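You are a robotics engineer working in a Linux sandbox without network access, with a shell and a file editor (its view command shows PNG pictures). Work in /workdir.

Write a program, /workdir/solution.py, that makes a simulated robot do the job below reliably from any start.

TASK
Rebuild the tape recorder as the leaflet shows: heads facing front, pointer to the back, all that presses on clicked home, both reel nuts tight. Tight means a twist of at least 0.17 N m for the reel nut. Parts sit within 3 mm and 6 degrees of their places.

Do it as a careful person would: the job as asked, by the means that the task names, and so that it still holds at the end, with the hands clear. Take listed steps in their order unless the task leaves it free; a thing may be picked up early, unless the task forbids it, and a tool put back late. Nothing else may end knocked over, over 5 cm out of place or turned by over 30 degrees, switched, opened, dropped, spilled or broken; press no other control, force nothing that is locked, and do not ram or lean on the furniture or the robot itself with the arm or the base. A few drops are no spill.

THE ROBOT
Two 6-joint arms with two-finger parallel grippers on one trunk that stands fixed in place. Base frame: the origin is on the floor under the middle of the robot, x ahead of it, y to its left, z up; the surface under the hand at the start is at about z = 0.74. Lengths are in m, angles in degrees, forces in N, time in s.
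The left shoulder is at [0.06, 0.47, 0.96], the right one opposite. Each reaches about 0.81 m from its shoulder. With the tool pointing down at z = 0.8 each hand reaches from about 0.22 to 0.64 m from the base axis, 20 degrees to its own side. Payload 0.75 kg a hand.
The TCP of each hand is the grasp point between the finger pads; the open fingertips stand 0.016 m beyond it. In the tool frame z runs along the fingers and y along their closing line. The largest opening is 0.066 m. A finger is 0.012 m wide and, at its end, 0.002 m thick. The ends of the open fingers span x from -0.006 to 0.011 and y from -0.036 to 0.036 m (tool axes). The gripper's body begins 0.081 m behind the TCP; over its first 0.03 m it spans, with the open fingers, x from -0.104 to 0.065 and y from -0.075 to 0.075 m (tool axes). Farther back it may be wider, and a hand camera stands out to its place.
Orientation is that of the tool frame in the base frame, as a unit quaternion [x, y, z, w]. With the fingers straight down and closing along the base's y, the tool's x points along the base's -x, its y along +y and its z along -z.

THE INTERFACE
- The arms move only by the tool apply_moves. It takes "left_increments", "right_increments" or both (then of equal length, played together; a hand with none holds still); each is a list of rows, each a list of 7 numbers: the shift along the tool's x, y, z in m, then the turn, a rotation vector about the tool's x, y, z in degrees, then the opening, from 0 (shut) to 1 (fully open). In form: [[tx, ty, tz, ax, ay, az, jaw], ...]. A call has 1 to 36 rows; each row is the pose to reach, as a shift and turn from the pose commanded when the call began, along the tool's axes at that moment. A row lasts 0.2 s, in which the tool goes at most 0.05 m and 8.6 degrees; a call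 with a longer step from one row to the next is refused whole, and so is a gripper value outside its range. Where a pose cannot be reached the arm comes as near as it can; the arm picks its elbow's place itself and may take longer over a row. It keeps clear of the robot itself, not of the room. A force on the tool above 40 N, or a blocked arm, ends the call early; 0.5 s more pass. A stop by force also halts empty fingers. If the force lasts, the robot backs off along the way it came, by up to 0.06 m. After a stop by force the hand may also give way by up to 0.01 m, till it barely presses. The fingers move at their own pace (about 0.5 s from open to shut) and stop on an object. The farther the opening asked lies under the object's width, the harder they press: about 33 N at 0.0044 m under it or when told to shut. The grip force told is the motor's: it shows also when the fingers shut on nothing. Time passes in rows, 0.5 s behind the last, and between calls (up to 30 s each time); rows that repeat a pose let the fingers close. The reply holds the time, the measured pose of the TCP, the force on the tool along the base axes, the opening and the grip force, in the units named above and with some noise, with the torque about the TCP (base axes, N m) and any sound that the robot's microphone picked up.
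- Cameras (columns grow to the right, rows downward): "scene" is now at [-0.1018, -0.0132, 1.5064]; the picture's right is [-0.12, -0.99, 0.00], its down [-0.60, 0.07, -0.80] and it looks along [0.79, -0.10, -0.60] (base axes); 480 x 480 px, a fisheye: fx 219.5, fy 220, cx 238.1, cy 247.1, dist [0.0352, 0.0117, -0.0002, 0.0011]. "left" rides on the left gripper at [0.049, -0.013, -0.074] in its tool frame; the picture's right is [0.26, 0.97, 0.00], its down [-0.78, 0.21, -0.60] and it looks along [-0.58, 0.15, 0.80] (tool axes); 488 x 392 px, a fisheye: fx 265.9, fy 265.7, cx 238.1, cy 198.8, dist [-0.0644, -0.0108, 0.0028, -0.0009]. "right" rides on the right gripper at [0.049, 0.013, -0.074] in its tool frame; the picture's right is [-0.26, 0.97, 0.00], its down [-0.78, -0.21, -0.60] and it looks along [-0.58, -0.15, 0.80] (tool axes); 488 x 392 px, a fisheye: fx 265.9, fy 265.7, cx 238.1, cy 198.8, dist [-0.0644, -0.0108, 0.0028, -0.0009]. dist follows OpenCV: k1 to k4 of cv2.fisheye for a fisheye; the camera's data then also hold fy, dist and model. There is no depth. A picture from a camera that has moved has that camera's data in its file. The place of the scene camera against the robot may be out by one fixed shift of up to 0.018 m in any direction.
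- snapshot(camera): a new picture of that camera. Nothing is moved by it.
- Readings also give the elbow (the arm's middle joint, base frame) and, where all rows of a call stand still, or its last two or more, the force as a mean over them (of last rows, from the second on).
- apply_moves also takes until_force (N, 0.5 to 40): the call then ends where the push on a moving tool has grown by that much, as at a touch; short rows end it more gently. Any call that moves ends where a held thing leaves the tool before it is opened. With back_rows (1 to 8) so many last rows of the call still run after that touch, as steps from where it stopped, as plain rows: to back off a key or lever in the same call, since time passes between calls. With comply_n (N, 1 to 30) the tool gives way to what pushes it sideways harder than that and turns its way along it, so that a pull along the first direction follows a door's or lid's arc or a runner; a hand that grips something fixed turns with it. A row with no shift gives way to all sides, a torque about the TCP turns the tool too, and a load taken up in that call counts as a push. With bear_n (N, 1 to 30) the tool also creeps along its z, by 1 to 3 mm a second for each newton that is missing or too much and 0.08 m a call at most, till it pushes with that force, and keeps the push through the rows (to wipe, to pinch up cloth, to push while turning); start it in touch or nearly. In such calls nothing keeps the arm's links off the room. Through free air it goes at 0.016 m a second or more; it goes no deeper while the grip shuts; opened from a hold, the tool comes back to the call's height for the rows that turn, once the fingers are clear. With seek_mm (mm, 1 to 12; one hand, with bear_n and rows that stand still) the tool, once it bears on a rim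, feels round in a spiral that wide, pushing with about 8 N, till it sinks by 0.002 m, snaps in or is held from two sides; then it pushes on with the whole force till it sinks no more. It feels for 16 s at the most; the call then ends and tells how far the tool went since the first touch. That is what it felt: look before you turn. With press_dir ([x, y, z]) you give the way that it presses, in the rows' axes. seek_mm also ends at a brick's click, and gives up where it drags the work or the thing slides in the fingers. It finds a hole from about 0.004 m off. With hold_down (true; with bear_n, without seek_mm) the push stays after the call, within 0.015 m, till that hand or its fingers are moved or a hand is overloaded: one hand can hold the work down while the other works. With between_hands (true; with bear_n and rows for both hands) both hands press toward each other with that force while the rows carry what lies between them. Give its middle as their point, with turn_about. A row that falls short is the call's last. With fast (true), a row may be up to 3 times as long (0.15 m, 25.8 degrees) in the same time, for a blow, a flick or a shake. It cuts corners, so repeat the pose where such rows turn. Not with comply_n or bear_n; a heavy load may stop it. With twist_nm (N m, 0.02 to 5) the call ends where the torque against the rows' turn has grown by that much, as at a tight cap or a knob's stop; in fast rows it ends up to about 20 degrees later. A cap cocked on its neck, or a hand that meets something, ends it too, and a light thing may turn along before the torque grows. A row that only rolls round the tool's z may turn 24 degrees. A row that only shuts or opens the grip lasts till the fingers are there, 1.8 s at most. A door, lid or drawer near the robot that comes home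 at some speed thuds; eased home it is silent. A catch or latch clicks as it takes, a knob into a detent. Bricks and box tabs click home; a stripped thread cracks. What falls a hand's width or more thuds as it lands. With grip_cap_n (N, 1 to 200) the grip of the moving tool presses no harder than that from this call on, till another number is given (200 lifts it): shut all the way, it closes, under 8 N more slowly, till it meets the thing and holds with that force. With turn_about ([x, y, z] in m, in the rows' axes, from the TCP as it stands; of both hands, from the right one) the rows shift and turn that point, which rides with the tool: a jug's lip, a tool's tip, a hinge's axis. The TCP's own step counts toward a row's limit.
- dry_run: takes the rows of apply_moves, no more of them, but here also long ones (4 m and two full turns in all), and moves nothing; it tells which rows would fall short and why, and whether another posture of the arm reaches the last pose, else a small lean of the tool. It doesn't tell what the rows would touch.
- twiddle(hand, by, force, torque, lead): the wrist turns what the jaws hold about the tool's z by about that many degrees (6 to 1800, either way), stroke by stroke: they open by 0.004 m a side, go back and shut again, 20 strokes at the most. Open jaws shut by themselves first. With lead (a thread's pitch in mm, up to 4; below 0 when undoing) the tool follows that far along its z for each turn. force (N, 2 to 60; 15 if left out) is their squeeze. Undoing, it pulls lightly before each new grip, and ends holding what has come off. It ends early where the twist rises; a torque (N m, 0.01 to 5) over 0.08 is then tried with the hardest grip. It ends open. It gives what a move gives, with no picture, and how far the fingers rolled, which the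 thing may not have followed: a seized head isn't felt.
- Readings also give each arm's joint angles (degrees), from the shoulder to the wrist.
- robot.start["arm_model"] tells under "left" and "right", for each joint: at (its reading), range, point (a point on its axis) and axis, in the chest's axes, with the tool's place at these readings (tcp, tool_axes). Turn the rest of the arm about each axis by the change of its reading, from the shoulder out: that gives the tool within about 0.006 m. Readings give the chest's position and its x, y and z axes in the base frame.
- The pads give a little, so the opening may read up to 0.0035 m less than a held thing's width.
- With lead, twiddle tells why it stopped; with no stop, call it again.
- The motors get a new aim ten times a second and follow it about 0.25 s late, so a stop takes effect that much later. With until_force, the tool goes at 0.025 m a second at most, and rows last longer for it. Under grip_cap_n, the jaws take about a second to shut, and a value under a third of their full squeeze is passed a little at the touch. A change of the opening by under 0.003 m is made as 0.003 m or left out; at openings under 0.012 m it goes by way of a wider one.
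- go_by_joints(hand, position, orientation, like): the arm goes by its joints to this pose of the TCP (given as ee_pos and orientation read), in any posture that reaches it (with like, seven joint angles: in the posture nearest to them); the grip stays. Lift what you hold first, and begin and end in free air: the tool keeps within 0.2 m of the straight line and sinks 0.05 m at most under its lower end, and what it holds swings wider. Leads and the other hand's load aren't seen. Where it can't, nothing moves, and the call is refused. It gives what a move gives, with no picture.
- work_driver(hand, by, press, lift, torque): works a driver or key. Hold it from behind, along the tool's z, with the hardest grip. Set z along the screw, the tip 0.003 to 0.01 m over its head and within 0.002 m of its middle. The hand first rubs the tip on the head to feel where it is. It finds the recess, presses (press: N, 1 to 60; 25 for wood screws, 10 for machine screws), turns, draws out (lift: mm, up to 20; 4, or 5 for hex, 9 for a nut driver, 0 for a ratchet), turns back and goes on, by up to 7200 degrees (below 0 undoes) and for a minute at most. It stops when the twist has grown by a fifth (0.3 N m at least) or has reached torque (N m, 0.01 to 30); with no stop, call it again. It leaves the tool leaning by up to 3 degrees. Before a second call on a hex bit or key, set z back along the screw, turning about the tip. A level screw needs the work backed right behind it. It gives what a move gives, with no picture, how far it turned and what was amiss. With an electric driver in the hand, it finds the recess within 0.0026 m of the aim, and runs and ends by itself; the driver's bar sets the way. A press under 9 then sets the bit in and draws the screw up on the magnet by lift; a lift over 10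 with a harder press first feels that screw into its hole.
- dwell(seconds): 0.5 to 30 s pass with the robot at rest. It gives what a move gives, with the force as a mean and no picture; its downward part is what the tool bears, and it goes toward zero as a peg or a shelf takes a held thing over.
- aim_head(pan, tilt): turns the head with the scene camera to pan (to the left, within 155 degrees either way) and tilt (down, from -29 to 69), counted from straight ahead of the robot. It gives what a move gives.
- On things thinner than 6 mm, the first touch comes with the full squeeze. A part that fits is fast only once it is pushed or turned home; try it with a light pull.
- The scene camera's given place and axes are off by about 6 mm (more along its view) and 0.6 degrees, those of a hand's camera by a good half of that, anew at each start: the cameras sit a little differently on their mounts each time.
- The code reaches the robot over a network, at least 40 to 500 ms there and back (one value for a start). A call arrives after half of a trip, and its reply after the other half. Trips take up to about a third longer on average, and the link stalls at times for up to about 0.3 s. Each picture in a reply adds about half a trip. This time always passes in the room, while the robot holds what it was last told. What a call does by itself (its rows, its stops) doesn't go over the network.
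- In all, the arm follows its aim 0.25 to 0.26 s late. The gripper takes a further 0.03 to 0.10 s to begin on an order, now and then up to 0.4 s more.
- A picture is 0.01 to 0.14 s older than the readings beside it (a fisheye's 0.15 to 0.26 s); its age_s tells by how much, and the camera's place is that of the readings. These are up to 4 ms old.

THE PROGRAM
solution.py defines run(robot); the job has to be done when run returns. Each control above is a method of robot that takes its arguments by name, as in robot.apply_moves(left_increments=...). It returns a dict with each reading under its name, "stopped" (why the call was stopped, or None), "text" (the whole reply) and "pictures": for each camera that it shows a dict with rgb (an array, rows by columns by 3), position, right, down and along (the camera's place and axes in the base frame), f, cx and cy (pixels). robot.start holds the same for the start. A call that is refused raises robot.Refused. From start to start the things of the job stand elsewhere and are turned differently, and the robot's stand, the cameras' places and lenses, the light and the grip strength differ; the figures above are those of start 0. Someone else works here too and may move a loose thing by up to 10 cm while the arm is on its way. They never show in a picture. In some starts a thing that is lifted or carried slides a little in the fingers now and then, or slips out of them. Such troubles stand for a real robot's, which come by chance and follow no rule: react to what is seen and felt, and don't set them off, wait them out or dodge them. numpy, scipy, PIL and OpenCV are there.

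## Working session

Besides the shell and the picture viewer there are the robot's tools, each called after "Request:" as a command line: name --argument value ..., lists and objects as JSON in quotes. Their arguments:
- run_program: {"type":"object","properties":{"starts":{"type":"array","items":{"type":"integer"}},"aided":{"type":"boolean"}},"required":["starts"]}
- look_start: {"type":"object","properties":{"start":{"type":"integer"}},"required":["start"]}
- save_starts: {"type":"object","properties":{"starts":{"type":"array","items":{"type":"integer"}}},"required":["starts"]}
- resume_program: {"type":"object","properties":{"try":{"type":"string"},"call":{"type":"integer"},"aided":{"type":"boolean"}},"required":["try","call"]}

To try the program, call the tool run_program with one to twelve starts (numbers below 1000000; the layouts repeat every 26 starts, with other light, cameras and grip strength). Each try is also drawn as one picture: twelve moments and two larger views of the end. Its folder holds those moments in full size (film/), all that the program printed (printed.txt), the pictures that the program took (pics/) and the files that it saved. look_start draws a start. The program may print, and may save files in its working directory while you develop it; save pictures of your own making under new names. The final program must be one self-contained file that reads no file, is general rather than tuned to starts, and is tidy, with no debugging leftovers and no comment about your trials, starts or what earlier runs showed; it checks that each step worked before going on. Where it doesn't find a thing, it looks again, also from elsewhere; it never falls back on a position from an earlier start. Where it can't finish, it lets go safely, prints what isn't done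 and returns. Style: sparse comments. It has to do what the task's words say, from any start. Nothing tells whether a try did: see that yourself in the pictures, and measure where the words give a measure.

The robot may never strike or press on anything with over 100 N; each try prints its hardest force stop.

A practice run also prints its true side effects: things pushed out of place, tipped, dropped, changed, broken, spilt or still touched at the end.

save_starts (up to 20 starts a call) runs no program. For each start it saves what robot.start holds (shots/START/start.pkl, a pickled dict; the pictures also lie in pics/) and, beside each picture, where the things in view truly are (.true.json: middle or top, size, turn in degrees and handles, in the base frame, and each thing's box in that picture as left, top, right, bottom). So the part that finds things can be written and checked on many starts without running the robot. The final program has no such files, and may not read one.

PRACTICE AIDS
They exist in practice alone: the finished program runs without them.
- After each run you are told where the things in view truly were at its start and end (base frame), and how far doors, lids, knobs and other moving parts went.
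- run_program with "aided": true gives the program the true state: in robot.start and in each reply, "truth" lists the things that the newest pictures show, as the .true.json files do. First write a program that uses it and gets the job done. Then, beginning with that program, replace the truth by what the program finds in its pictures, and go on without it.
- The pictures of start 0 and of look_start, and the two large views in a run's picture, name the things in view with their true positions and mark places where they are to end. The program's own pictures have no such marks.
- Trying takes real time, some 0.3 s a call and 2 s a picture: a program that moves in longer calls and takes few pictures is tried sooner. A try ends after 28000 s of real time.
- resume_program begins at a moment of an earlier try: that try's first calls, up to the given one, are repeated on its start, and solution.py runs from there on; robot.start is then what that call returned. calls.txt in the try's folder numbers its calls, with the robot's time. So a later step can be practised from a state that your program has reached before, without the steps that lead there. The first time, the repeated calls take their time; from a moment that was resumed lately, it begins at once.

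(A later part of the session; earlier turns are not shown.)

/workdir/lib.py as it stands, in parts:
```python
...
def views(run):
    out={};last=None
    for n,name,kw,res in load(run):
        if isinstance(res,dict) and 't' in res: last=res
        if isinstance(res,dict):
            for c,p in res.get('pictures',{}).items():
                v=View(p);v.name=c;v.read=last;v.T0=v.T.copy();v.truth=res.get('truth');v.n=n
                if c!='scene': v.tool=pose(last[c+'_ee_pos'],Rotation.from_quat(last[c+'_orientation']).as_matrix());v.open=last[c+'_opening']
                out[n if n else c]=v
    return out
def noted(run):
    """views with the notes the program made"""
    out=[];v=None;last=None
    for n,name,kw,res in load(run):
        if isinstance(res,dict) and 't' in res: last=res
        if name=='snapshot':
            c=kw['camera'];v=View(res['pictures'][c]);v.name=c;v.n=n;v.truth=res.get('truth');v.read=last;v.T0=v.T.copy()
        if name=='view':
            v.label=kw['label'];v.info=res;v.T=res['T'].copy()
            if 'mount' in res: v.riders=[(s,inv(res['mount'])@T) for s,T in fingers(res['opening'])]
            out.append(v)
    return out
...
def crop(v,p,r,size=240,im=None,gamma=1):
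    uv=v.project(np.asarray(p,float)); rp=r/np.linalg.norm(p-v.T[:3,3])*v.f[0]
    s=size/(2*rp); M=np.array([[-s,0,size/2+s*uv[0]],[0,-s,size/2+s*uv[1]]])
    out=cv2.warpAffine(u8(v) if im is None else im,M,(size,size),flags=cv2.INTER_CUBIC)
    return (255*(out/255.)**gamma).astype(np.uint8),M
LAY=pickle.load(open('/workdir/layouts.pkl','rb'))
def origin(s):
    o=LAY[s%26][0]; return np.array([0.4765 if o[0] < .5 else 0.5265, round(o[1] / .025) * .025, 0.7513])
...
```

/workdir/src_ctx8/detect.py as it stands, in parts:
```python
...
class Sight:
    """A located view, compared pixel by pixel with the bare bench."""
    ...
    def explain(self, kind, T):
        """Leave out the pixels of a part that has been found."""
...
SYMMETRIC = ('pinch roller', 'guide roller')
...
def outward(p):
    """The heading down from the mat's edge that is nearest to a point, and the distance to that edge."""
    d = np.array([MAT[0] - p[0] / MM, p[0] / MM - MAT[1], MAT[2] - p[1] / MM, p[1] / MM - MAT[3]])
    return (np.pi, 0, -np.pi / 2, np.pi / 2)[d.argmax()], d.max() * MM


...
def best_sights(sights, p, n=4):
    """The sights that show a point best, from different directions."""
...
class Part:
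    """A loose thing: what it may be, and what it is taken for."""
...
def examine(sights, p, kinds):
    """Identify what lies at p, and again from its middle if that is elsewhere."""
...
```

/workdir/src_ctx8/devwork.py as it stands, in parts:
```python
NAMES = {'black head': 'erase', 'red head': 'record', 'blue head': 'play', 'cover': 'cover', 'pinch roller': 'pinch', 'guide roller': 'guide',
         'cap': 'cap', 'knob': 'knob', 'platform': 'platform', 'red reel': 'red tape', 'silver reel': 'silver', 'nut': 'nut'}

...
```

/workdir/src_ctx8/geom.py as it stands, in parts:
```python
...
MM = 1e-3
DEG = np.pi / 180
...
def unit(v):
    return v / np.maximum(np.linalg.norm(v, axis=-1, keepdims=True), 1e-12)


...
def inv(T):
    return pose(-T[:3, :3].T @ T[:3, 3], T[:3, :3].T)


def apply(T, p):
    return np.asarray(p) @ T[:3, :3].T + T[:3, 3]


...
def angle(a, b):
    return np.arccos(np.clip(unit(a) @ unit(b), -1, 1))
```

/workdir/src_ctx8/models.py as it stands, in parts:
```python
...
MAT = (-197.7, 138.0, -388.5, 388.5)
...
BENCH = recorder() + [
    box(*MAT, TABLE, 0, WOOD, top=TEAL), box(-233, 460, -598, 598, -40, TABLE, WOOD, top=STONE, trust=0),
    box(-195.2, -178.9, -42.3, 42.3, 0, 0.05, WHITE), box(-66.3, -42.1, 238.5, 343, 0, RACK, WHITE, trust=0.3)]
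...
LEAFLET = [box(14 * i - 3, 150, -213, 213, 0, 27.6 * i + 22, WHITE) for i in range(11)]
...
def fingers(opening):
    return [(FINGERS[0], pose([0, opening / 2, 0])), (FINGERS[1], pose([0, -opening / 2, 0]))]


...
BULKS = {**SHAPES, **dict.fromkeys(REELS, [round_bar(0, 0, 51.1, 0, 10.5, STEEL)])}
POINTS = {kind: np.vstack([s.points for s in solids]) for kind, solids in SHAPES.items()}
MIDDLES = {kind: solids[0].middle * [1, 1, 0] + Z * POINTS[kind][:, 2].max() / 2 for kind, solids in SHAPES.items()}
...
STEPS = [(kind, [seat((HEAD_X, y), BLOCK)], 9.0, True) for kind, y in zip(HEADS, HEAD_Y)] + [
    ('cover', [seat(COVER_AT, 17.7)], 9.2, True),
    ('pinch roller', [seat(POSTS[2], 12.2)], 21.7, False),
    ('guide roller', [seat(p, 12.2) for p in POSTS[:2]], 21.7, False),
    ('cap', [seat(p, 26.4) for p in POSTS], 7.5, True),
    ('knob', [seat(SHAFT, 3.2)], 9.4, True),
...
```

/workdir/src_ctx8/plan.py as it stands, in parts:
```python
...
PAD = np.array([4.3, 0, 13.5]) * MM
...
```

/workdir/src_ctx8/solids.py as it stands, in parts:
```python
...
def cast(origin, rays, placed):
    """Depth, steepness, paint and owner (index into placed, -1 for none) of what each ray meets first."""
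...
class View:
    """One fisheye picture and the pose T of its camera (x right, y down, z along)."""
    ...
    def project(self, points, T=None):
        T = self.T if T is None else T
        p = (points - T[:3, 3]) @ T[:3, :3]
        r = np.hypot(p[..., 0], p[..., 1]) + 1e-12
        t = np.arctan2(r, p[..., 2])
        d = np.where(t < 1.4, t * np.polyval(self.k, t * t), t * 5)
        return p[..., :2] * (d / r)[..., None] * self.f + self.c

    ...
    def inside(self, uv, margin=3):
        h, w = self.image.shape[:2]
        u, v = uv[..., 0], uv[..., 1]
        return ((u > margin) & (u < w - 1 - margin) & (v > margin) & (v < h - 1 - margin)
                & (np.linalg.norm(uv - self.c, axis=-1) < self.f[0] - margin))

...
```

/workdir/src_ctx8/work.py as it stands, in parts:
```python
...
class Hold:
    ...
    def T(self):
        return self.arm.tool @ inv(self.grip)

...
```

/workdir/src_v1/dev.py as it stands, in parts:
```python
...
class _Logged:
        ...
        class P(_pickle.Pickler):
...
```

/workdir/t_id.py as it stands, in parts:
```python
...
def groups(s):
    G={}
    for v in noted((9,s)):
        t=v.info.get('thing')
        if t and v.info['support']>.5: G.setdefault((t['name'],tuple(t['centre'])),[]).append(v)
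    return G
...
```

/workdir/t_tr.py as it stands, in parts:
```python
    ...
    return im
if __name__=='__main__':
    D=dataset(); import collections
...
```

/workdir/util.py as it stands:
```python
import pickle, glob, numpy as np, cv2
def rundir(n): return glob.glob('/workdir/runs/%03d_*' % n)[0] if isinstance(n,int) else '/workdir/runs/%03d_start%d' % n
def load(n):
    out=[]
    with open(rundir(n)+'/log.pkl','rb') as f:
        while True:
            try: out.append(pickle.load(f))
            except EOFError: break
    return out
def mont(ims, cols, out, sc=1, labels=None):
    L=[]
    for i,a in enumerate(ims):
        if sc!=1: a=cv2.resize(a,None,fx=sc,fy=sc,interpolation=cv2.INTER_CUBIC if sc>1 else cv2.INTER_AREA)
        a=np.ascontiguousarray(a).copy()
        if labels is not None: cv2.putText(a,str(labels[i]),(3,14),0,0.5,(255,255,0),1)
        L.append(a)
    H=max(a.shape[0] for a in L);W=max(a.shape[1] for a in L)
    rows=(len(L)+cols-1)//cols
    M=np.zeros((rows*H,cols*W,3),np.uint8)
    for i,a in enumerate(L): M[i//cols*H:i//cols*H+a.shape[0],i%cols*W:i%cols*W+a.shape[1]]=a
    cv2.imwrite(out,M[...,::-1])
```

View /workdir/v/a.png

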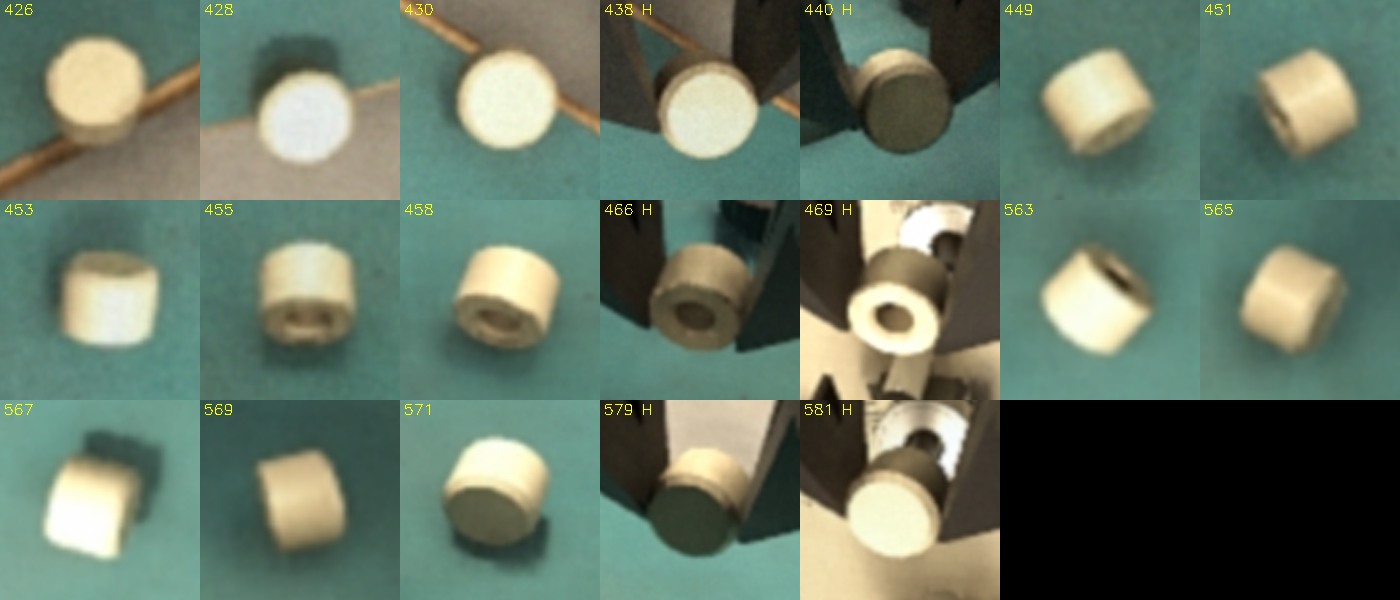

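```bash
cd /workdir && sed -n 225,330p runs/014_start121/out.txt | grep -v -E "travel miss|peck|refit" | cut -c1-170 | head -70; grep -B7 -A12 "cap is not where" runs/014_start106/out.txt | grep -v "travel miss" | cut -c1-170
```

```text
      found 2563 lead 0.87 guide roller at [-101.1 -212.2    6.9] yaw -2 tilt 0 TRUE off [ 0.6  0.2 -0.2] yaw 101 tilt 0
   plan guide roller cost 0.1 right SEAT w 20 [-101 -212    7] hd 49 lean +0 -> [ -30 -116   87] hd 0 lean +0 
212 look r sup 0.79 corr [-0.3 -0.3  0.4  0.1  0.  -0.1]
      sighted 0.75 [ 0.4 -0.8 -0.   0.   0.  -0. ] guide roller at [-100.7 -212.9    6.9] yaw -2 tilt 0 TRUE off [ 0.2  0.9 -0.2] yaw 101 tilt 0
215 t456 r at the grasp [-1.  -0.3  0.7] F [0. 1. 4.] open 30.6 
219 look r sup 0.83 corr [-0.2  0.6 -0.3  0.1  0.  -0.1]
221 look r sup 0.87 corr [-0.3 -0.5  0.4 -0.1 -0.1  0.1]
      over guide roller at [ -28.5 -117.8  123.3] yaw -52 tilt 0 TRUE off [-0.  -0.2  0.4] yaw 51 tilt 1
226 t472 r down [ 0.4  0.  -0.8] F [ 0. -1.  5.] open 18.7 
232 look r sup 0.91 corr [-0.3 -0.2 -0.5  0.  -0.1 -0. ]
      on post [76.6 71.9 61.8 27.3] [-0.7 -0.   0.5  0.1 -0.1 -0. ] guide roller at [ -30.7 -116.    87.6] yaw -51 tilt 0 TRUE off [ 1.2  0.  -0.9] yaw 52 tilt 0
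232 t478 r MOUNTED guide roller clicked False F [-3. -5. -3.] open 65.8 
===== guide roller
234 look r sup 0.65 corr [ 1.8  1.2  0.1  0.1  0.3 -0.1]
236 look r sup 0.84 corr [-1.1 -0.9 -0.  -0.1 -0.1  0.2]
      found 329 lead 0.27 cap at [-208.  -279.1   -4.2] yaw 1 tilt 90 TRUE off [ 43.5 279.1   8.9] yaw 151 tilt 0
238 look r sup 0.71 corr [ 1.7  1.7  2.4  0.2  0.3 -0.1]
240 look r sup 0.53 corr [-1.1 -2.  -2.4  0.1 -0.5  0.4]
242 look r sup 0.69 corr [ 0.1  0.1 -0.4 -0.1  0.2 -0.3]
244 look r sup 0.89 corr [ 1.8  0.8  0.  -0.   0.2 -0.3]
      found 615 lead 0.42 guide roller at [-207.2 -279.1   -1.8] yaw 178 tilt 90 TRUE off [-1.3  0.1  0.5] yaw -180 tilt 90
246 look r sup 0.65 corr [-0.3  0.4  0.9 -0.2 -0.   0.2]
248 look r sup 0.89 corr [-1.3 -0.7 -0.2  0.  -0.1  0.2]
250 look r sup 0.72 corr [ 0.4  0.3 -0.2 -0.   0.  -0.1]
252 look r sup 0.87 corr [-0.8 -0.2  0.2 -0.1 -0.   0. ]
      found 458 lead 0.56 guide roller at [-207.9 -279.8   -1.8] yaw -12 tilt 90 TRUE off [-0.6  0.8  0.5] yaw -180 tilt 90
254 look r sup 0.68 corr [ 0.2 -0.1 -0.7  0.2 -0.   0. ]
256 look r sup 0.86 corr [ 0.3 -0.1  0.5 -0.1  0.   0.1]
258 look r sup 0.72 corr [ 0.5  0.5 -0.3  0.   0.  -0.1]
260 look r sup 0.86 corr [-0.8 -0.2  0.5 -0.1 -0.1 -0. ]
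      found 494 lead 0.68 guide roller at [-208.4 -280.    -1.8] yaw -10 tilt 90 TRUE off [-0.1  1.   0.5] yaw -180 tilt 90
262 look r sup 0.66 corr [ 0.7  0.2 -0.4  0.1  0.1  0.1]
264 look r sup 0.88 corr [-0.6 -0.2  0.3 -0.  -0.1  0. ]
      found 336 lead 0.13 cap at [-209.4 -279.7   -4.2] yaw 1 tilt 90 TRUE off [ 44.9 279.7   8.9] yaw 151 tilt 0
266 look r sup 0.67 corr [ 0.9  0.4 -0.8  0.2 -0.2 -0.2]
268 look r sup 0.56 corr [-0.2 -1.   0.8  0.1  0.2  0.6]
      found 444 lead 0.96 guide roller at [-207.5 -279.3   -1.8] yaw -0 tilt 90 TRUE off [-1.   0.3  0.5] yaw -180 tilt 90
   plan guide roller cost 5.8 right rest w 20 [-208 -279   -2] hd -2 lean +0 -> [-160  -70   10] hd 0 lean +0 
270 look r sup 0.00 corr [0. 0. 0. 0. 0. 0.]
      sighted 0.41 [-0.6 -0.4  0.   0.   0.   0.6] guide roller at [-208.1 -279.8   -1.8] yaw 178 tilt 90 TRUE off [-0.4  0.8  0.5] yaw -180 tilt 90
Trying again: the guide roller is not where it was.
275 look r sup 0.69 corr [-0.7  1.5 -0.8 -0.3 -0.1 -0.4]
277 look r sup 0.87 corr [ 0.7 -0.7  0.8  0.   0.1  0.1]
279 look r sup 0.71 corr [ 0.2  0.8 -0.2  0.1  0.1 -0.1]
281 look r sup 0.87 corr [-0.9 -0.3  0.4 -0.1 -0.1  0.1]
      found 478 lead 0.52 guide roller at [-208.  -280.2   -1.8] yaw -9 tilt 90 TRUE off [-0.5  1.2  0.5] yaw -180 tilt 90
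283 look r sup 0.66 corr [ 1.4  0.4 -0.1 -0.   0.2 -0. ]
285 look r sup 0.87 corr [-0.8 -0.6 -0.1  0.  -0.1  0.1]
287 look r sup 0.70 corr [ 0.4  0.2 -0.1  0.1  0.  -0.1]
289 look r sup 0.86 corr [-0.9 -0.   0.4 -0.1 -0.1 -0. ]
      found 423 lead 0.45 guide roller at [-208.  -279.8   -1.8] yaw 9 tilt 90 TRUE off [-0.5  0.8  0.5] yaw -180 tilt 90
291 look r sup 0.68 corr [ 0.5 -0.4 -0.7  0.1  0.1  0.1]
293 look r sup 0.89 corr [-0.2  0.1  0.5 -0.1 -0.  -0. ]
295 look r sup 0.71 corr [ 0.5  0.4 -0.3  0.   0.  -0.1]
297 look r sup 0.86 corr [-0.8 -0.1  0.5 -0.1 -0.  -0. ]
      found 391 lead 0.53 guide roller at [-208.2 -279.8   -1.8] yaw 9 tilt 90 TRUE off [-0.3  0.8  0.5] yaw -180 tilt 90
299 look r sup 0.69 corr [ 0.1 -0.7 -1.   0.2 -0.   0.1]
301 look r sup 0.86 corr [ 0.5  0.6  0.5 -0.1  0.  -0. ]
303 look r sup 0.72 corr [ 0.7  0.2  0.1  0.   0.1 -0.2]
305 look r sup 0.85 corr [-1.3  0.1  0.1 -0.1 -0.1  0.1]
      found 385 lead 0.60 guide roller at [-208.3 -280.    -1.8] yaw 17 tilt 90 TRUE off [-0.2  1.   0.5] yaw -180 tilt 90
307 look r sup 0.65 corr [ 1.3  0.3  0.1 -0.   0.2  0.1]
309 look r sup 0.89 corr [-0.9 -0.5  0.   0.  -0.1  0. ]
269 look l sup 0.68 corr [-0.7 -0.3  0.9  0.   0.3  0.1]
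      found 1039 lead 0.37 cap at [-207.9   -2.8   -6.6] yaw -0 tilt 0 TRUE off [-0.6 -0.2  2.3] yaw 171 tilt 86
   plan cap cost 0.7 left SEAT w 15 [-208   -3   -6] hd -4 lean +5 -> [-30 116 100] hd -30 lean +4 
271 look l sup 0.69 corr [ 0.5  0.8 -1.4 -0.1 -0.4 -0.1]
      sighted 0.39 [ 0.1 -0.   0.   0.   0.   0. ] cap at [-207.8   -2.8   -6.6] yaw -0 tilt 0 TRUE off [-0.7 -0.2  2.3] yaw 171 tilt 86
Trying again: the cap is not where it was.
277 look r sup 0.78 corr [0.5 1.2 0.8 0.3 0.1 0.2]
279 look r sup 0.90 corr [ 0.2 -0.6 -1.1 -0.6 -0.1 -0.1]
      found 1707 lead 0.16 cap at [ -34.8 -358.     5. ] yaw 1 tilt 0 TRUE off [ 0.3  1.  -0.3] yaw 115 tilt 0
   plan cap cost 0.2 right SEAT w 15 [ -35 -358    6] hd 13 lean +5 -> [-68 -80 100] hd 45 lean +4 
281 look r sup 0.95 corr [ 0.1  0.9  0.8  0.6 -0.  -0.1]
      sighted 0.82 [-0.5  0.2  0.   0.  -0.  -0. ] cap at [ -35.4 -357.8    5. ] yaw 1 tilt 0 TRUE off [ 0.9  0.8 -0.3] yaw 115 tilt 0
284 t545 r at the grasp [-0.2 -0.3  0.3] F [-1.  1.  3.] open 25.5 
288 look r sup 0.95 corr [ 0.  -0.1  0.  -0.1  0.   0.2]
```

```bash
cd /workdir && sed -n 738,830p runs/014_start138/out.txt | grep -v -E "travel miss" | cut -c1-170 | head -80; head -70 runs/014_start138/out.txt | grep -E "found|loose" | cut -c1-170
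```

```text
785 look l sup 0.89 corr [-1.6  2.5  0.4 -0.2 -0.4  0. ]
      found 2993 lead 0.12 knob at [-211.3  269.8    3.4] yaw 98 tilt 37 TRUE off [-1.2 -0.8 -1.7] yaw 78 tilt 36
   plan knob cost 2.5 left SEAT w 22 [-212  270    4] hd -25 lean -12 -> [-86 112  81] hd -131 lean -45 
787 look l sup 0.67 corr [ 0.5 -0.1 -0.7 -0.1 -0.  -0.3]
      sighted 0.51 [-0.8 -0.1 -0.6  0.5 -0.3 -2.8] knob at [-212.1  269.9    2.8] yaw 95 tilt 37 TRUE off [-0.4 -0.9 -1.1] yaw 78 tilt 36
791 t1932 l at the grasp [ 0.2 -1.3  0.3] F [-2.  1. -5.] open 33.0 
795 look l sup 0.73 corr [ 1.3 -0.4  0.6  0.   0.3  0.3]
      refit 0.49 [-0.5  0.2  1.3 -0.6 -0.3  0.7]
797 look l sup 0.83 corr [-3.9  0.2 -0.2  0.3 -0.1  0.1]
      refit 0.49 [-1.5  0.5  3.7  0.  -4.4 -0.2]
      over knob at [-89.2 113.3  95.5] yaw 1 tilt 4 TRUE off [-0.3 -1.3  4.2] yaw -22 tilt 2
800 t1949 l peck knob aim [0. 0.] level 0.0 landed [ 0.  -0.2 -3.6] F [-2.  1.  4.] open 21.0 
801 t1950 l down [ 0.3 -0.2  5.8] F [-4.  1. 10.] open 21.0 
802 t1952 l push 8 [ 0.7 -0.6  6.9] F [-4.  4. 22.] open 20.7 
803 t1953 l push 13 [-6.1 -5.  -5.1] F [-1. -3. 20.] open 20.4 
804 t1955 l push 18 [-8.3 -7.1 -7.7] F [ 0. -5. 14.] open 20.4 
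805 look l sup 0.84 corr [-0.3  0.  -0.3  0.  -0.1  0.1]
      refit 0.21 [-2.7 -0.2  0.7 -2.4 -0.5  1.6]
811 look l sup 0.89 corr [-0.   0.2  0.1 -0.1 -0.   0. ]
      on post [5.8 3.2] [ 0.9 -0.5  0.   0.  -0.2 -1.1] knob at [-85.2 111.5  79.9] yaw -1 tilt 0 TRUE off [ -7.3 -12.5  -1.2] yaw -39 tilt 86
813 look l sup 0.90 corr [ 0.2 -1.3  0.6 -0.2  0.1 -0.1]
      on post [28.2 25.8] [-2.  -2.   1.2  0.2 -0.2 -1.7] knob at [-88.1 110.   81.1] yaw -2 tilt 0 TRUE off [ -4.4 -11.   -2.4] yaw -39 tilt 86
815 look l sup 0.86 corr [ 0.1  2.   1.4  0.2 -0.1 -0.1]
      on post [13.5 14. ] [-0.7  0.6  7.3 -0.3 -0.4  5.3] knob at [-86.9 112.7  87.2] yaw 5 tilt 1 TRUE off [ -5.6 -13.7  -8.5] yaw -39 tilt 86
817 look l sup 0.84 corr [ 1.4 -2.6 -0.9 -0.2  0.1  0. ]
      on post [13.5 10.4] [-0.3 -1.9  0.7 -0.1  0.1  0.2] knob at [-86.3 110.1  80.6] yaw 0 tilt 0 TRUE off [ -6.2 -11.1  -1.9] yaw -39 tilt 86
819 look l sup 0.91 corr [ 0.3  3.2  0.5  0.1 -0.3  0. ]
Trying again: the knob is not on its post.
824 look l sup 0.87 corr [ 1.  -2.4 -0.3 -0.1  0.3 -0. ]
826 look l sup 0.88 corr [-1.5  1.9 -0.7  0.1 -0.4  0.1]
828 look l sup 0.92 corr [ 1.  -2.   1.  -0.1  0.4 -0. ]
830 look l sup 0.88 corr [-1.3  2.1 -0.1  0.1 -0.4  0. ]
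832 look l sup 0.92 corr [ 1.1  0.1  0.9 -0.1  0.1 -0. ]
834 look l sup 0.71 corr [ 2.  -2.  -2.3  0.2  0.  -0.1]
836 look l sup 0.66 corr [-1.1  1.3  0.3 -0.4  0.  -0.2]
838 look l sup 0.89 corr [-1.2  0.4  0.7  0.2 -0.   0.4]
      found 2639 lead 0.34 knob at [-93.2  99.1  79.1] yaw -131 tilt 90 TRUE off [ 0.7 -0.1 -0.4] yaw -39 tilt 86
840 look l sup 0.87 corr [-0.1 -1.4  1.1 -0.1  0.2 -0.1]
842 look l sup 0.89 corr [-0.3  1.9 -0.4  0.1 -0.3  0. ]
844 look l sup 0.92 corr [ 0.3 -1.8  0.9 -0.   0.4 -0. ]
846 look l sup 0.87 corr [-0.8  1.7 -0.1  0.  -0.4  0.1]
848 look l sup 0.91 corr [ 0.3  0.9  0.7 -0.  -0.   0. ]
850 look l sup 0.71 corr [ 2.7 -2.5 -2.2  0.2  0.2 -0.1]
852 look l sup 0.88 corr [-2.3  2.   1.  -0.2 -0.   0.1]
854 look l sup 0.66 corr [ 0.9 -0.1 -0.8 -0.2 -0.1 -0.3]
      found 2375 lead 0.22 knob at [-92.7  99.1  79.1] yaw -130 tilt 90 TRUE off [ 0.2 -0.1 -0.4] yaw -39 tilt 86
856 look l sup 0.88 corr [-1.2 -1.5  1.5  0.2  0.2  0.3]
858 look l sup 0.90 corr [-0.3  1.4 -0.6  0.1 -0.3  0. ]
860 look l sup 0.92 corr [ 0.5 -1.8  1.3  0.   0.4 -0. ]
862 look l sup 0.88 corr [-0.9  1.8 -0.2  0.  -0.4  0. ]
864 look l sup 0.91 corr [ 0.3  0.7  0.5 -0.  -0.   0.1]
866 look l sup 0.70 corr [ 2.7 -1.8 -1.5  0.1  0.2 -0.1]
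868 look l sup 0.89 corr [-2.   1.6  0.7 -0.1  0.   0.1]
870 look l sup 0.66 corr [ 0.6  0.1 -1.  -0.2 -0.1 -0.3]
      found 2399 lead 0.21 knob at [-93.   99.4  79.1] yaw -157 tilt 90 TRUE off [ 0.5 -0.4 -0.4] yaw -39 tilt 86
872 look l sup 0.87 corr [-1.3 -1.9  1.5  0.2  0.2  0.2]
874 look l sup 0.89 corr [-0.2  1.8 -0.4  0.1 -0.3  0. ]
876 look l sup 0.92 corr [ 0.5 -1.9  0.9 -0.   0.4  0. ]
      found 12771 lead 1.00 red reel at [ 65.5 318.1  14.9] yaw -20 tilt 0 TRUE off [ 1.  -0.1 -1.2] yaw -20 tilt 0
      found 22174 lead 1.00 silver reel at [  65.3 -317.5   14.9] yaw 20 tilt 0 TRUE off [ 1.2 -0.5 -1.2] yaw 20 tilt 0
      found 1436 lead 0.27 red head at [-54.6 252.8  15.7] yaw 0 tilt 1 TRUE off [ 0.1 -0.8 -1. ] yaw 0 tilt 0
      found 1157 lead 0.31 black head at [-54.9 290.3  15.2] yaw 0 tilt 2 TRUE off [ 0.4 -0.3 -0.5] yaw 0 tilt 0
      found 23872 lead 1.00 cover at [-121.1  340.7    7.6] yaw 165 tilt 0 TRUE off [-0.4  0.3 -0.9] yaw -15 tilt 0
      found 13077 lead 1.00 platform at [-160.9  130.1    6.2] yaw 1 tilt 0 TRUE off [-1.6 -0.1 -0.5] yaw 93 tilt 0
      found 9654 lead 1.00 platform at [ 130.5 -213.4    6.2] yaw -1 tilt 0 TRUE off [ 0.   0.4 -0.5] yaw 87 tilt 0
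      found 2878 lead 0.30 knob at [-209.7  267.9    3.4] yaw 78 tilt 36 TRUE off [-1.8 -0.9 -0.7] yaw 74 tilt 34
      found 3157 lead 0.28 nut at [-160.  -200.8    7. ] yaw 3 tilt 0 TRUE off [-1.5 -0.2 -0.3] yaw 33 tilt 0
      found 2574 lead 0.30 nut at [-161.8 -272.3    7. ] yaw -2 tilt 0 TRUE off [-0.7  0.3 -0.3] yaw -156 tilt 0
      found 2179 lead 0.20 pinch roller at [-208.3 -223.     2.1] yaw -6 tilt 37 TRUE off [-1.2 -0.  -0.4] yaw 50 tilt 32
      found 1731 lead 0.31 guide roller at [ -37.4 -206.2    6.9] yaw 1 tilt 0 TRUE off [-0.1  0.2 -0.2] yaw 93 tilt 0
      found 2099 lead 0.71 guide roller at [-213.1  -16.9   -4.7] yaw -0 tilt 0 TRUE off [-1.4 -0.1  0.4] yaw -154 tilt 0
      found 1233 lead 0.25 blue head at [-54.6 327.5  15.9] yaw -0 tilt 3 TRUE off [ 0.1  0.5 -1.2] yaw 0 tilt 0
      found 1602 lead 0.20 cap at [-186.2 -150.6    5. ] yaw -0 tilt 0 TRUE off [-1.3 -0.4 -0.3] yaw 34 tilt 0
      found 1399 lead 0.19 cap at [-131.5 -314.1    5. ] yaw -2 tilt 0 TRUE off [-1.   0.1 -0.3] yaw 142 tilt 0
loose 16
      found 1748 lead 0.30 black head at [-54.6 290.4  14.3] yaw -0 tilt 1 TRUE off [ 0.1 -0.4  0.4] yaw 0 tilt 0
```

```bash
cd /workdir && cat > /tmp/a.py <<'E'
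from lib import *
ims=[];lab=[]
for s,p,ns in ((121,(-208,-279,-2),(234,236,238,240,242,244,270)),(106,(-208,-3,-4),(263,265,267,269,271)),(138,(-93,99,79),(838,840,842,844,846)),(138,(170,-57,-6),(1,2,3,4,5,6,7,8,9,10,11,12,13,14,15,16,17,18,19,20,21,22,23,24,25,26,27,28,29,30,31,32,33,34))):
  p=np.array(p)*MM
  for v in noted((14,s)):
    if v.n in ns and v.inside(v.project(p),10) and (s!=138 or p[0]<0 or cast(v.T[:3,3],unit(p-v.T[:3,3])[None],[(BENCH,np.eye(4))])[0][0]>np.linalg.norm(p-v.T[:3,3])-.01):
        ims.append(crop(v,p,0.025,200)[0]);lab.append('%d:%d'%(s,v.n))
mont(ims,7,'v/a.png',labels=lab)
E
python /tmp/a.py
```

```text
(no output)
```

View /workdir/v/a.png

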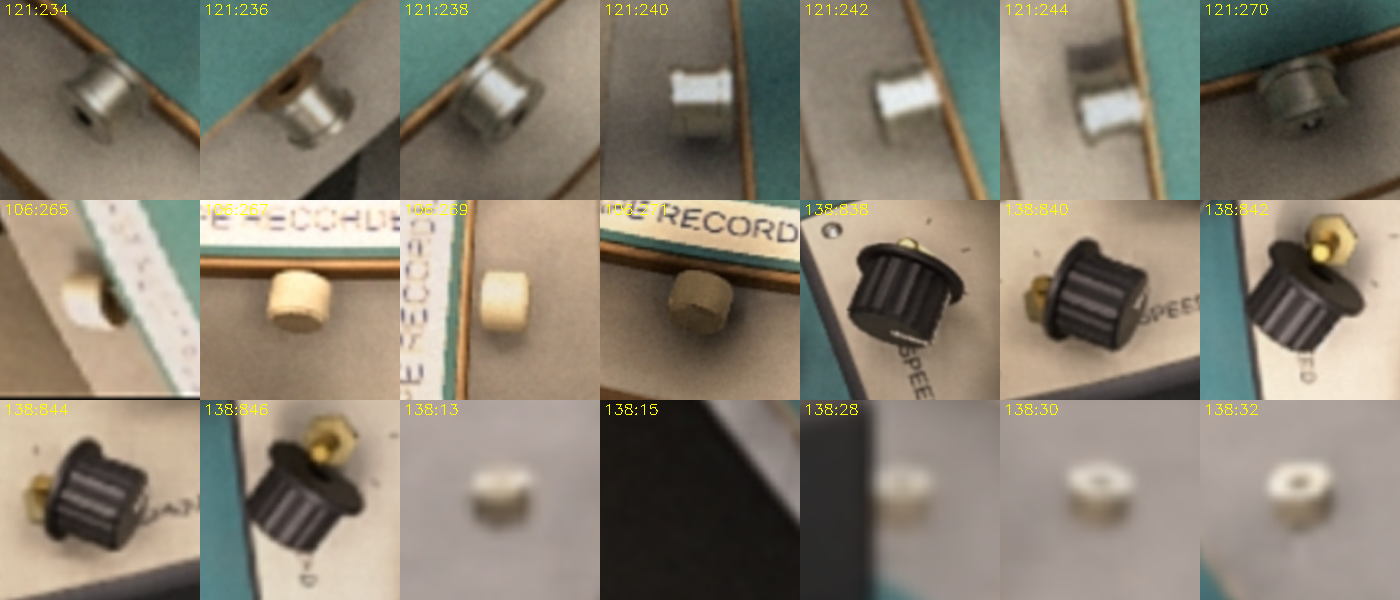

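```bash
cd /workdir && cat > /tmp/a.py <<'E'
from lib import *
for s in sorted(LAY):
    O=origin(s); out=[]
    for t in LAY[s][1]:
        p=(np.array(t['centre'])-O)/MM
        if any(k in t['name'] for k in ('deck','leaflet','mat','rack','chassis','stand')): continue
        off = not (MAT[0]<p[0]<MAT[1] and MAT[2]<p[1]<MAT[3])
        if t.get('tilt',0)>3 or off or p[0]>100: out.append('%s%s t%d'%(t['name'][:12],p.round().astype(int),t.get('tilt',0)))
    print(s,O[:2],len(LAY[s][1]),'; '.join(out))
E
python /tmp/a.py
```

```text
0 [0.48 0.12] 16 reel platfor[126 202   6] t0; black erase [-29 292   8] t90; speed knob[-212  -61    0] t90
1 [ 0.48 -0.03] 16 guide roller[ 132 -189    7] t0; rubber pinch[-208 -169    2] t36; blue play he[-79 332   8] t90; roller cap[-198 -228    5] t0; speed knob[-223  119    0] t90
2 [0.53 0.03] 16 rubber pinch[-207 -212    3] t40; reel platfor[127 212   6] t0; reel platfor[ 180 -173   -5] t0; roller cap[-208   -3   -4] t86; roller cap[-223 -147   -6] t0; speed knob[-216  243    0] t86
3 [ 0.53 -0.03] 16 reel platfor[ 158 -205    2] t15; roller cap[-224 -345   -6] t180; speed knob[-222  146   -2] t0
4 [ 0.53 -0.03] 16 rubber pinch[-207 -359    3] t44; roller cap[-219  -65   -6] t0; speed knob[-220  277    0] t90
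5 [ 0.53 -0.08] 16 guide roller[-219   16   -4] t0; rubber pinch[-211 -100    1] t29
6 [0.53 0.03] 16 guide roller[-224 -152   -4] t0; rubber pinch[-130 -399    2] t37; reel platfor[-205 -248    4] t21; speed knob[-47 411   0] t90
7 [0.53 0.03] 16 reel platfor[124 209   6] t0; speed knob[-215   -1    0] t90
8 [0.48 0.12] 16 guide roller[-214  -17   -4] t0; rubber pinch[-209 -223    2] t32; reel platfor[ 130 -213    6] t0; speed knob[-211  267    3] t34
9 [0.53 0.08] 16 guide roller[ 134 -173    7] t0; reel platfor[-203  105    5] t23; roller cap[-220  -56   -6] t0
10 [0.53 0.03] 16 guide roller[ -12 -412   -4] t0; reel platfor[109 206   6] t0; roller cap[-225  -46   -6] t0; speed knob[-68 413   0] t90
11 [0.53 0.08] 16 rubber pinch[ 168 -215   -4] t0; black erase [-80 290   8] t90; red record h[-72 231   8] t90; blue play he[-74 356   8] t90
12 [ 0.53 -0.08] 16 rubber pinch[-208 -203    2] t37; reel platfor[-56 416   1] t12; blue play he[-70 351   8] t90; roller cap[-221 -147   -6] t180; speed knob[165 324  -2] t0
13 [0.53 0.08] 16 guide roller[-217  -70   -1] t90; rubber pinch[ 167 -204   -4] t0; red record h[-81 251   8] t90; roller cap[-208 -124   -6] t0
14 [0.53 0.03] 16 rubber pinch[ 167 -285   -4] t0; reel platfor[-205 -346    4] t22; blue play he[-38 350   8] t90; speed knob[167 312  -2] t0
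15 [ 0.48 -0.03] 16 guide roller[ 161 -259   -4] t0; reel platfor[ 126 -197    6] t0
16 [0.48 0.08] 16 rubber pinch[ 169 -255   -4] t0; reel platfor[174 216  -5] t0; roller cap[-208 -212   -6] t0
17 [0.48 0.08] 16 guide roller[-208 -279   -1] t90; black erase [-42 290  15] t8; roller cap[ 172 -233   -6] t0
18 [0.48 0.08] 16 rubber pinch[ 171 -293   -4] t0; reel platfor[105 200   6] t0; roller cap[ 140 -175    5] t0
19 [ 0.48 -0.03] 16 reel platfor[-169 -425   -5] t0; roller cap[  17 -455   -6] t0; roller cap[ 169 -308   -6] t0
```

```bash
cd /workdir && mkdir -p cases && cat > mkcases.py <<'E'
"""collect the close inspections of a run: cases/RUN_START_CALL.pkl"""
import sys
from lib import *
import glob,os
KIND={'erase':'black head','record':'red head','play':'blue head','cover':'cover','pinch':'pinch roller','guide':'guide roller','roller cap':'cap','knob':'knob','platform':'platform','red tape':'red reel','silver':'silver reel','nut':'nut'}
def kind_of(t):
    for k in ('roller cap','platform','nut','cover','erase','record h','play','pinch','guide','knob','red tape','silver'):
        if k in t['name']: return KIND[k.replace('record h','record')]
if __name__=='__main__':
  run=int(sys.argv[1])
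  for d in sorted(glob.glob('runs/%03d_*'%run)):
    s=int(d.split('start')[1]); O=origin(s); groups=[]; pics={n:r['pictures'][k['camera']] for n,nm,k,r in load((run,s)) if nm=='snapshot'}
    for v in noted((run,s)):
        if v.info['held'] or not v.info['support'] or not v.truth: continue
        tool,mount=v.info['tool'],v.info['mount']
        p=v.T[:3,3]+tool[:3,:3]@unit(PAD+X*.008-mount[:3,3])*.165
        ts=[t for t in v.truth if kind_of(t) and np.linalg.norm(np.array(t['centre'])-O-p)<.014]
        if not ts: continue
        t=ts[0]; c=np.array(t['centre'])-O
        if c[2]>.07 and t['tilt']<10: continue
        rec=(v.n,pics[v.n],v.info)
        if groups and np.linalg.norm(groups[-1]['c']-c)<.001: groups[-1]['views'].append(rec)
        else: groups.append(dict(c=c,kind=kind_of(t),truth=t,views=[rec],start=s))
    for g in groups:
        if len(g['views'])>1:
            g['views']=g['views'][:8]
            pickle.dump(g,open('cases/%d_%d_%d.pkl'%(run,s,g['views'][0][0]),'wb'))
    print(s,len(groups))
E
timeout 500 python mkcases.py 14; ls cases | wc -l; du -sh cases
cat > t_case.py <<'E'
import sys,glob,time
from lib import *
from multiprocessing import Pool
def view_of(rec):
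    n,pic,info=rec; v=View(pic); v.T=info['T'].copy(); v.n=n; v.info=info
    v.riders=[(s,inv(info['mount'])@T) for s,T in fingers(info['opening'])]
    return v
def setup(g,sel):
    vs=[view_of(r) for r in g['views'][sel]]
    parts=vs[0].info['parts']
    fitted=[(k,T) for k,T in parts if T[2,3]>.068 and T[2,2]>.99]
    loose=[(k,T) for k,T in parts if T[2,3]<.068 and np.linalg.norm(apply(T,MIDDLES[k])-g['c'])>.015]
    sights=[Sight(v,[(LEAFLET,vs[0].info['leaflet'])]+[(BULKS[k],T) for k,T in fitted]) for v in vs]
    for s in sights:
        for k,T in loose: s.explain(k,T)
    wanted=Counter(k for k,seats,_,_ in STEPS for _ in seats)-Counter(k for k,T in fitted)
    return sights,sorted(wanted)
def line(o,g):
    w,T,k=o; P=POINTS[k]; c=apply(T,(P.min(0)+P.max(0))/2)
    return '%s %.0f t%.0f z%.0f h%.0f'%(k,w,angle(T[:3,2],Z)/DEG,c[2]/MM,np.arctan2(T[1,2],T[0,2])/DEG if abs(T[2,2])<.97 else np.arctan2(T[1,0],T[0,0])/DEG)
def one(job):
    f,sel=job
    g=pickle.load(open(f,'rb')); t0=time.time()
    sights,kinds=setup(g,sel); p=g['c']+[.001,-.001,0]
    opts=examine(best_sights(sights,p),p,kinds)
    t=g['truth']; head='%s%s %s %s t%.0f y%.0f:'%(f[6:-4],[sel.start,sel.stop],g['kind'],(g['c']/MM).round().astype(int),t['tilt'],t['yaw'])
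    if not opts: return 'BAD '+head+' nothing'
    part=Part(opts); P=POINTS[part.kind]; c=apply(part.T,(P.min(0)+P.max(0))/2)
    dt=part.tilt/DEG-t['tilt']
    if part.kind in SYMMETRIC: dt=min(abs(dt),abs(180-part.tilt/DEG-t['tilt']))
    ok=part.kind==g['kind'] and abs(dt)<12 and np.linalg.norm(c-g['c'])<.003 and part.plausible
    return ('ok  ' if ok and part.lead>.1 else 'weak' if ok else 'BAD ')+head+' lead %.2f err %s | '%(part.lead,((c-g['c'])/MM).round(1))+' | '.join(line(o,g) for o in opts[:NOPT])+' %.0fs'%(time.time()-t0)
NOPT=4
if __name__=='__main__':
    jobs=[]
    for f in sorted(glob.glob('cases/*.pkl')):
        g=pickle.load(open(f,'rb'))
        hard=g['truth']['tilt']>5 or g['c'][2]<0 or outward(g['c'])[1]>-.012
        if sys.argv[1]=='all' or (sys.argv[1]=='hard' and hard) or any(a in f for a in sys.argv[1:]):
            jobs+=[(f,slice(i,i+2)) for i in range(0,min(len(g['views']),6)-1,2)]
    with Pool(2) as P:
        for r in P.imap(one,jobs): print(r,flush=True)
E
OMP_NUM_THREADS=1 timeout 550 python t_case.py hard > /tmp/h0.txt; cut -c1-4 /tmp/h0.txt | sort | uniq -c; grep -v ^ok /tmp/h0.txt | cut -c1-230
```

```text
104 21
106 22
110 20
115 23
117 19
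121 18
131 20
133 20
138 16
142 21
144 20
149 21
237
290M	cases
     18 BAD 
     67 ok  
     11 weak
BAD 14_106_267[0, 2] cap [-208   -3   -4] t86 y81: lead 0.10 err [ 0.6  0.2 -2.3] | cap 1039 t0 z-7 h0 | cap 931 t90 z-4 h180 | cap 928 t90 z-4 h175 | cap 862 t90 z-4 h-8 1s
BAD 14_106_330[0, 2] cap [-208   -3   -4] t86 y81: lead 0.02 err [ 1.  -0.2 -2.3] | cap 1039 t0 z-7 h1 | cap 1014 t90 z-4 h175 | cap 929 t90 z-4 h-6 | cap 494 t90 z-4 h88 1s
weak14_106_330[2, 4] cap [-208   -3   -4] t86 y81: lead 0.03 err [-0.6  0.4  0.1] | cap 958 t90 z-4 h-5 | cap 947 t90 z-4 h-6 | cap 933 t90 z-4 h175 | cap 921 t90 z-4 h174 2s
weak14_115_449[0, 2] cap [-157 -138    7] t90 y0: lead 0.01 err [-1.  -0.5  0.7] | cap 1161 t90 z7 h90 | cap 1146 t90 z7 h85 | cap 1144 t90 z7 h-95 | cap 1144 t90 z7 h-90 1s
weak14_115_449[2, 4] cap [-157 -138    7] t90 y0: lead 0.01 err [-1.2 -1.3  0.7] | cap 1234 t90 z7 h-88 | cap 1226 t90 z7 h88 | cap 1215 t90 z7 h-90 | cap 1041 t0 z5 h-0 1s
weak14_115_563[0, 2] cap [-117  321    7] t86 y-30: lead 0.01 err [-0.5  0.5  0.7] | cap 1222 t90 z7 h-119 | cap 1216 t90 z7 h-117 | cap 1204 t90 z7 h62 | cap 1201 t90 z7 h63 1s
BAD 14_115_563[2, 4] cap [-117  321    7] t86 y-30: lead 0.24 err [-0.6  1.  -1.7] | cap 905 t0 z5 h-2 | cap 686 t90 z7 h-41 | cap 509 t90 z7 h-60 | cap 481 t90 z7 h150 1s
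weak14_117_192[0, 2] pinch roller [ 167 -204   -4] t0 y170: lead 0.05 err [-1.2  0.8 -0.4] | pinch roller 2420 t0 z-5 h-3 | knob 2299 t180 z-3 h179 | nut 1957 t0 z-5 h-3 | nut 1651 t180 z-5 h180 1s
BAD 14_117_254[0, 2] guide roller [-217  -70   -1] t90 y-89: lead 0.15 err [-0.1  0.3 -2.9] | cap 708 t90 z-4 h-176 | cap 664 t90 z-4 h-169 | cap 605 t90 z-4 h3 | guide roller 590 t90 z-2 h180 1s
BAD 14_121_234[0, 2] guide roller [-208 -279   -1] t90 y90: lead 0.19 err [ 0.5 -0.1 -2.9] | cap 323 t90 z-4 h-175 | guide roller 263 t90 z-2 h180 | guide roller 240 t90 z-2 h178 | cap 211 t90 z-4 h-158 1s
BAD 14_121_234[4, 6] guide roller [-208 -279   -1] t90 y90: lead 0.04 err [ 0.3 -0.7 -0.5] | guide roller 322 t90 z-2 h180 | guide roller 309 t90 z-2 h-180 | cap 308 t90 z-4 h-175 | cap 224 t90 z-4 h12 1s
BAD 14_121_37[0, 2] black head [-42 290  15] t8 y-96: lead -0.61 err [-2.9  0.8 -4.9] | guide roller -144 t90 z10 h81 | guide roller -232 t90 z10 h158 | guide roller -306 t90 z10 h15 | guide roller -325 t90 z10 h137 2s
BAD 14_121_37[2, 4] black head [-42 290  15] t8 y-96: lead -0.09 err [ 0.2  0.7 -4.9] | guide roller -55 t90 z10 h156 | guide roller -60 t90 z10 h84 | cap -79 t90 z7 h83 | guide roller -105 t90 z10 h77 2s
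BAD 14_121_37[4, 6] black head [-42 290  15] t8 y-96: lead -20.36 err [ 5.3 -2.2 -4.9] | guide roller -2 t90 z10 h126 | nut -46 t90 z12 h-121 | nut -79 t90 z12 h-96 | guide roller -107 t90 z10 h101 3s
BAD 14_131_346[2, 4] cap [-195  -48    5] t0 y-29: lead 1.00 err [-2.1  3.1  1.4] | cap 537 t10 z6 h6 | cap 515 t11 z6 h5 | cap 224 t0 z-7 h1 | cap 221 t0 z-7 h1 3s
weak14_133_351[0, 2] cap [-224 -345   -6] t180 y-134: lead 0.09 err [-0.2 -0.6 -0.3] | cap 1016 t180 z-7 h178 | cap 921 t0 z-7 h-2 | cap 122 t90 z-4 h-169 | cap 105 t90 z-4 h-1 1s
BAD 14_138_824[0, 2] knob [-92  99  79] t86 y-129: lead -0.19 err [-15.7 -29.6 -67.6] | knob -348 t90 z11 h56 | knob -415 t90 z11 h91 | knob -638 t90 z11 h-122 | nut -727 t0 z7 h0 1s
BAD 14_138_824[2, 4] knob [-92  99  79] t86 y-129: lead -1.48 err [-15.  -24.9 -67.6] | knob -258 t90 z11 h-150 | knob -640 t90 z11 h-118 | nut -650 t180 z7 h-180 | knob -693 t90 z11 h88 1s
BAD 14_138_824[4, 6] knob [-92  99  79] t86 y-129: lead -1.44 err [-14.8 -29.  -67.6] | knob -222 t90 z11 h-128 | knob -229 t90 z11 h-148 | nut -541 t180 z7 h-180 | knob -567 t90 z11 h-88 1s
weak14_142_393[0, 2] cap [-119 -329    7] t86 y-1: lead 0.01 err [-0.7 -0.2  0.7] | cap 1197 t90 z7 h90 | cap 1186 t90 z7 h-98 | cap 1176 t0 z5 h0 | cap 1157 t90 z7 h-91 1s
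weak14_142_393[2, 4] cap [-119 -329    7] t86 y-1: lead 0.05 err [-0.4 -0.4  0.7] | cap 1260 t90 z7 h-92 | cap 1250 t90 z7 h-95 | cap 1195 t90 z7 h90 | cap 1158 t90 z7 h87 1s
weak14_142_504[0, 2] cap [ -98 -298    7] t86 y-180: lead 0.03 err [-1.3  0.6  0.7] | cap 1240 t90 z7 h-88 | cap 1201 t90 z7 h92 | cap 1167 t0 z5 h0 | cap 1166 t90 z7 h97 1s
BAD 14_142_504[2, 4] cap [ -98 -298    7] t86 y-180: lead 0.26 err [-1.3 -0.5 -1.7] | cap 1237 t0 z5 h2 | cap 912 t90 z7 h-31 | cap 832 t90 z7 h-177 | cap 628 t180 z5 h-178 1s
BAD 14_142_504[4, 6] cap [ -98 -298    7] t86 y-180: lead 0.14 err [-1.4 -0.5 -1.7] | cap 1180 t0 z5 h-1 | cap 1010 t90 z7 h-171 | cap 298 t180 z5 h179 | cap 204 t90 z7 h3 1s
weak14_144_135[0, 2] blue head [-163   98    8] t90 y-48: lead 0.09 err [-0.5  0.7 -0. ] | blue head 1949 t90 z8 h-151 | blue head 1949 t90 z8 h-151 | blue head 1767 t90 z9 h-152 | blue head 1766 t90 z9 h-152 3s
weak14_144_220[0, 2] pinch roller [ 167 -285   -4] t0 y15: lead 0.04 err [-1.4 -0.3 -0.4] | pinch roller 2495 t0 z-5 h1 | knob 2388 t180 z-3 h-172 | nut 2204 t0 z-5 h3 | nut 1221 t180 z-5 h-178 1s
BAD 14_144_220[2, 4] pinch roller [ 167 -285   -4] t0 y15: lead 0.04 err [-2.2 -0.8  1.4] | knob 2418 t180 z-3 h179 | pinch roller 2324 t0 z-5 h10 | nut 1843 t0 z-5 h-1 | nut 1389 t90 z1 h-150 2s
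BAD 14_149_409[0, 2] platform [-169 -425   -5] t0 y-176: nothing
BAD 14_149_502[0, 2] platform [-169 -425   -5] t0 y-176: nothing
```

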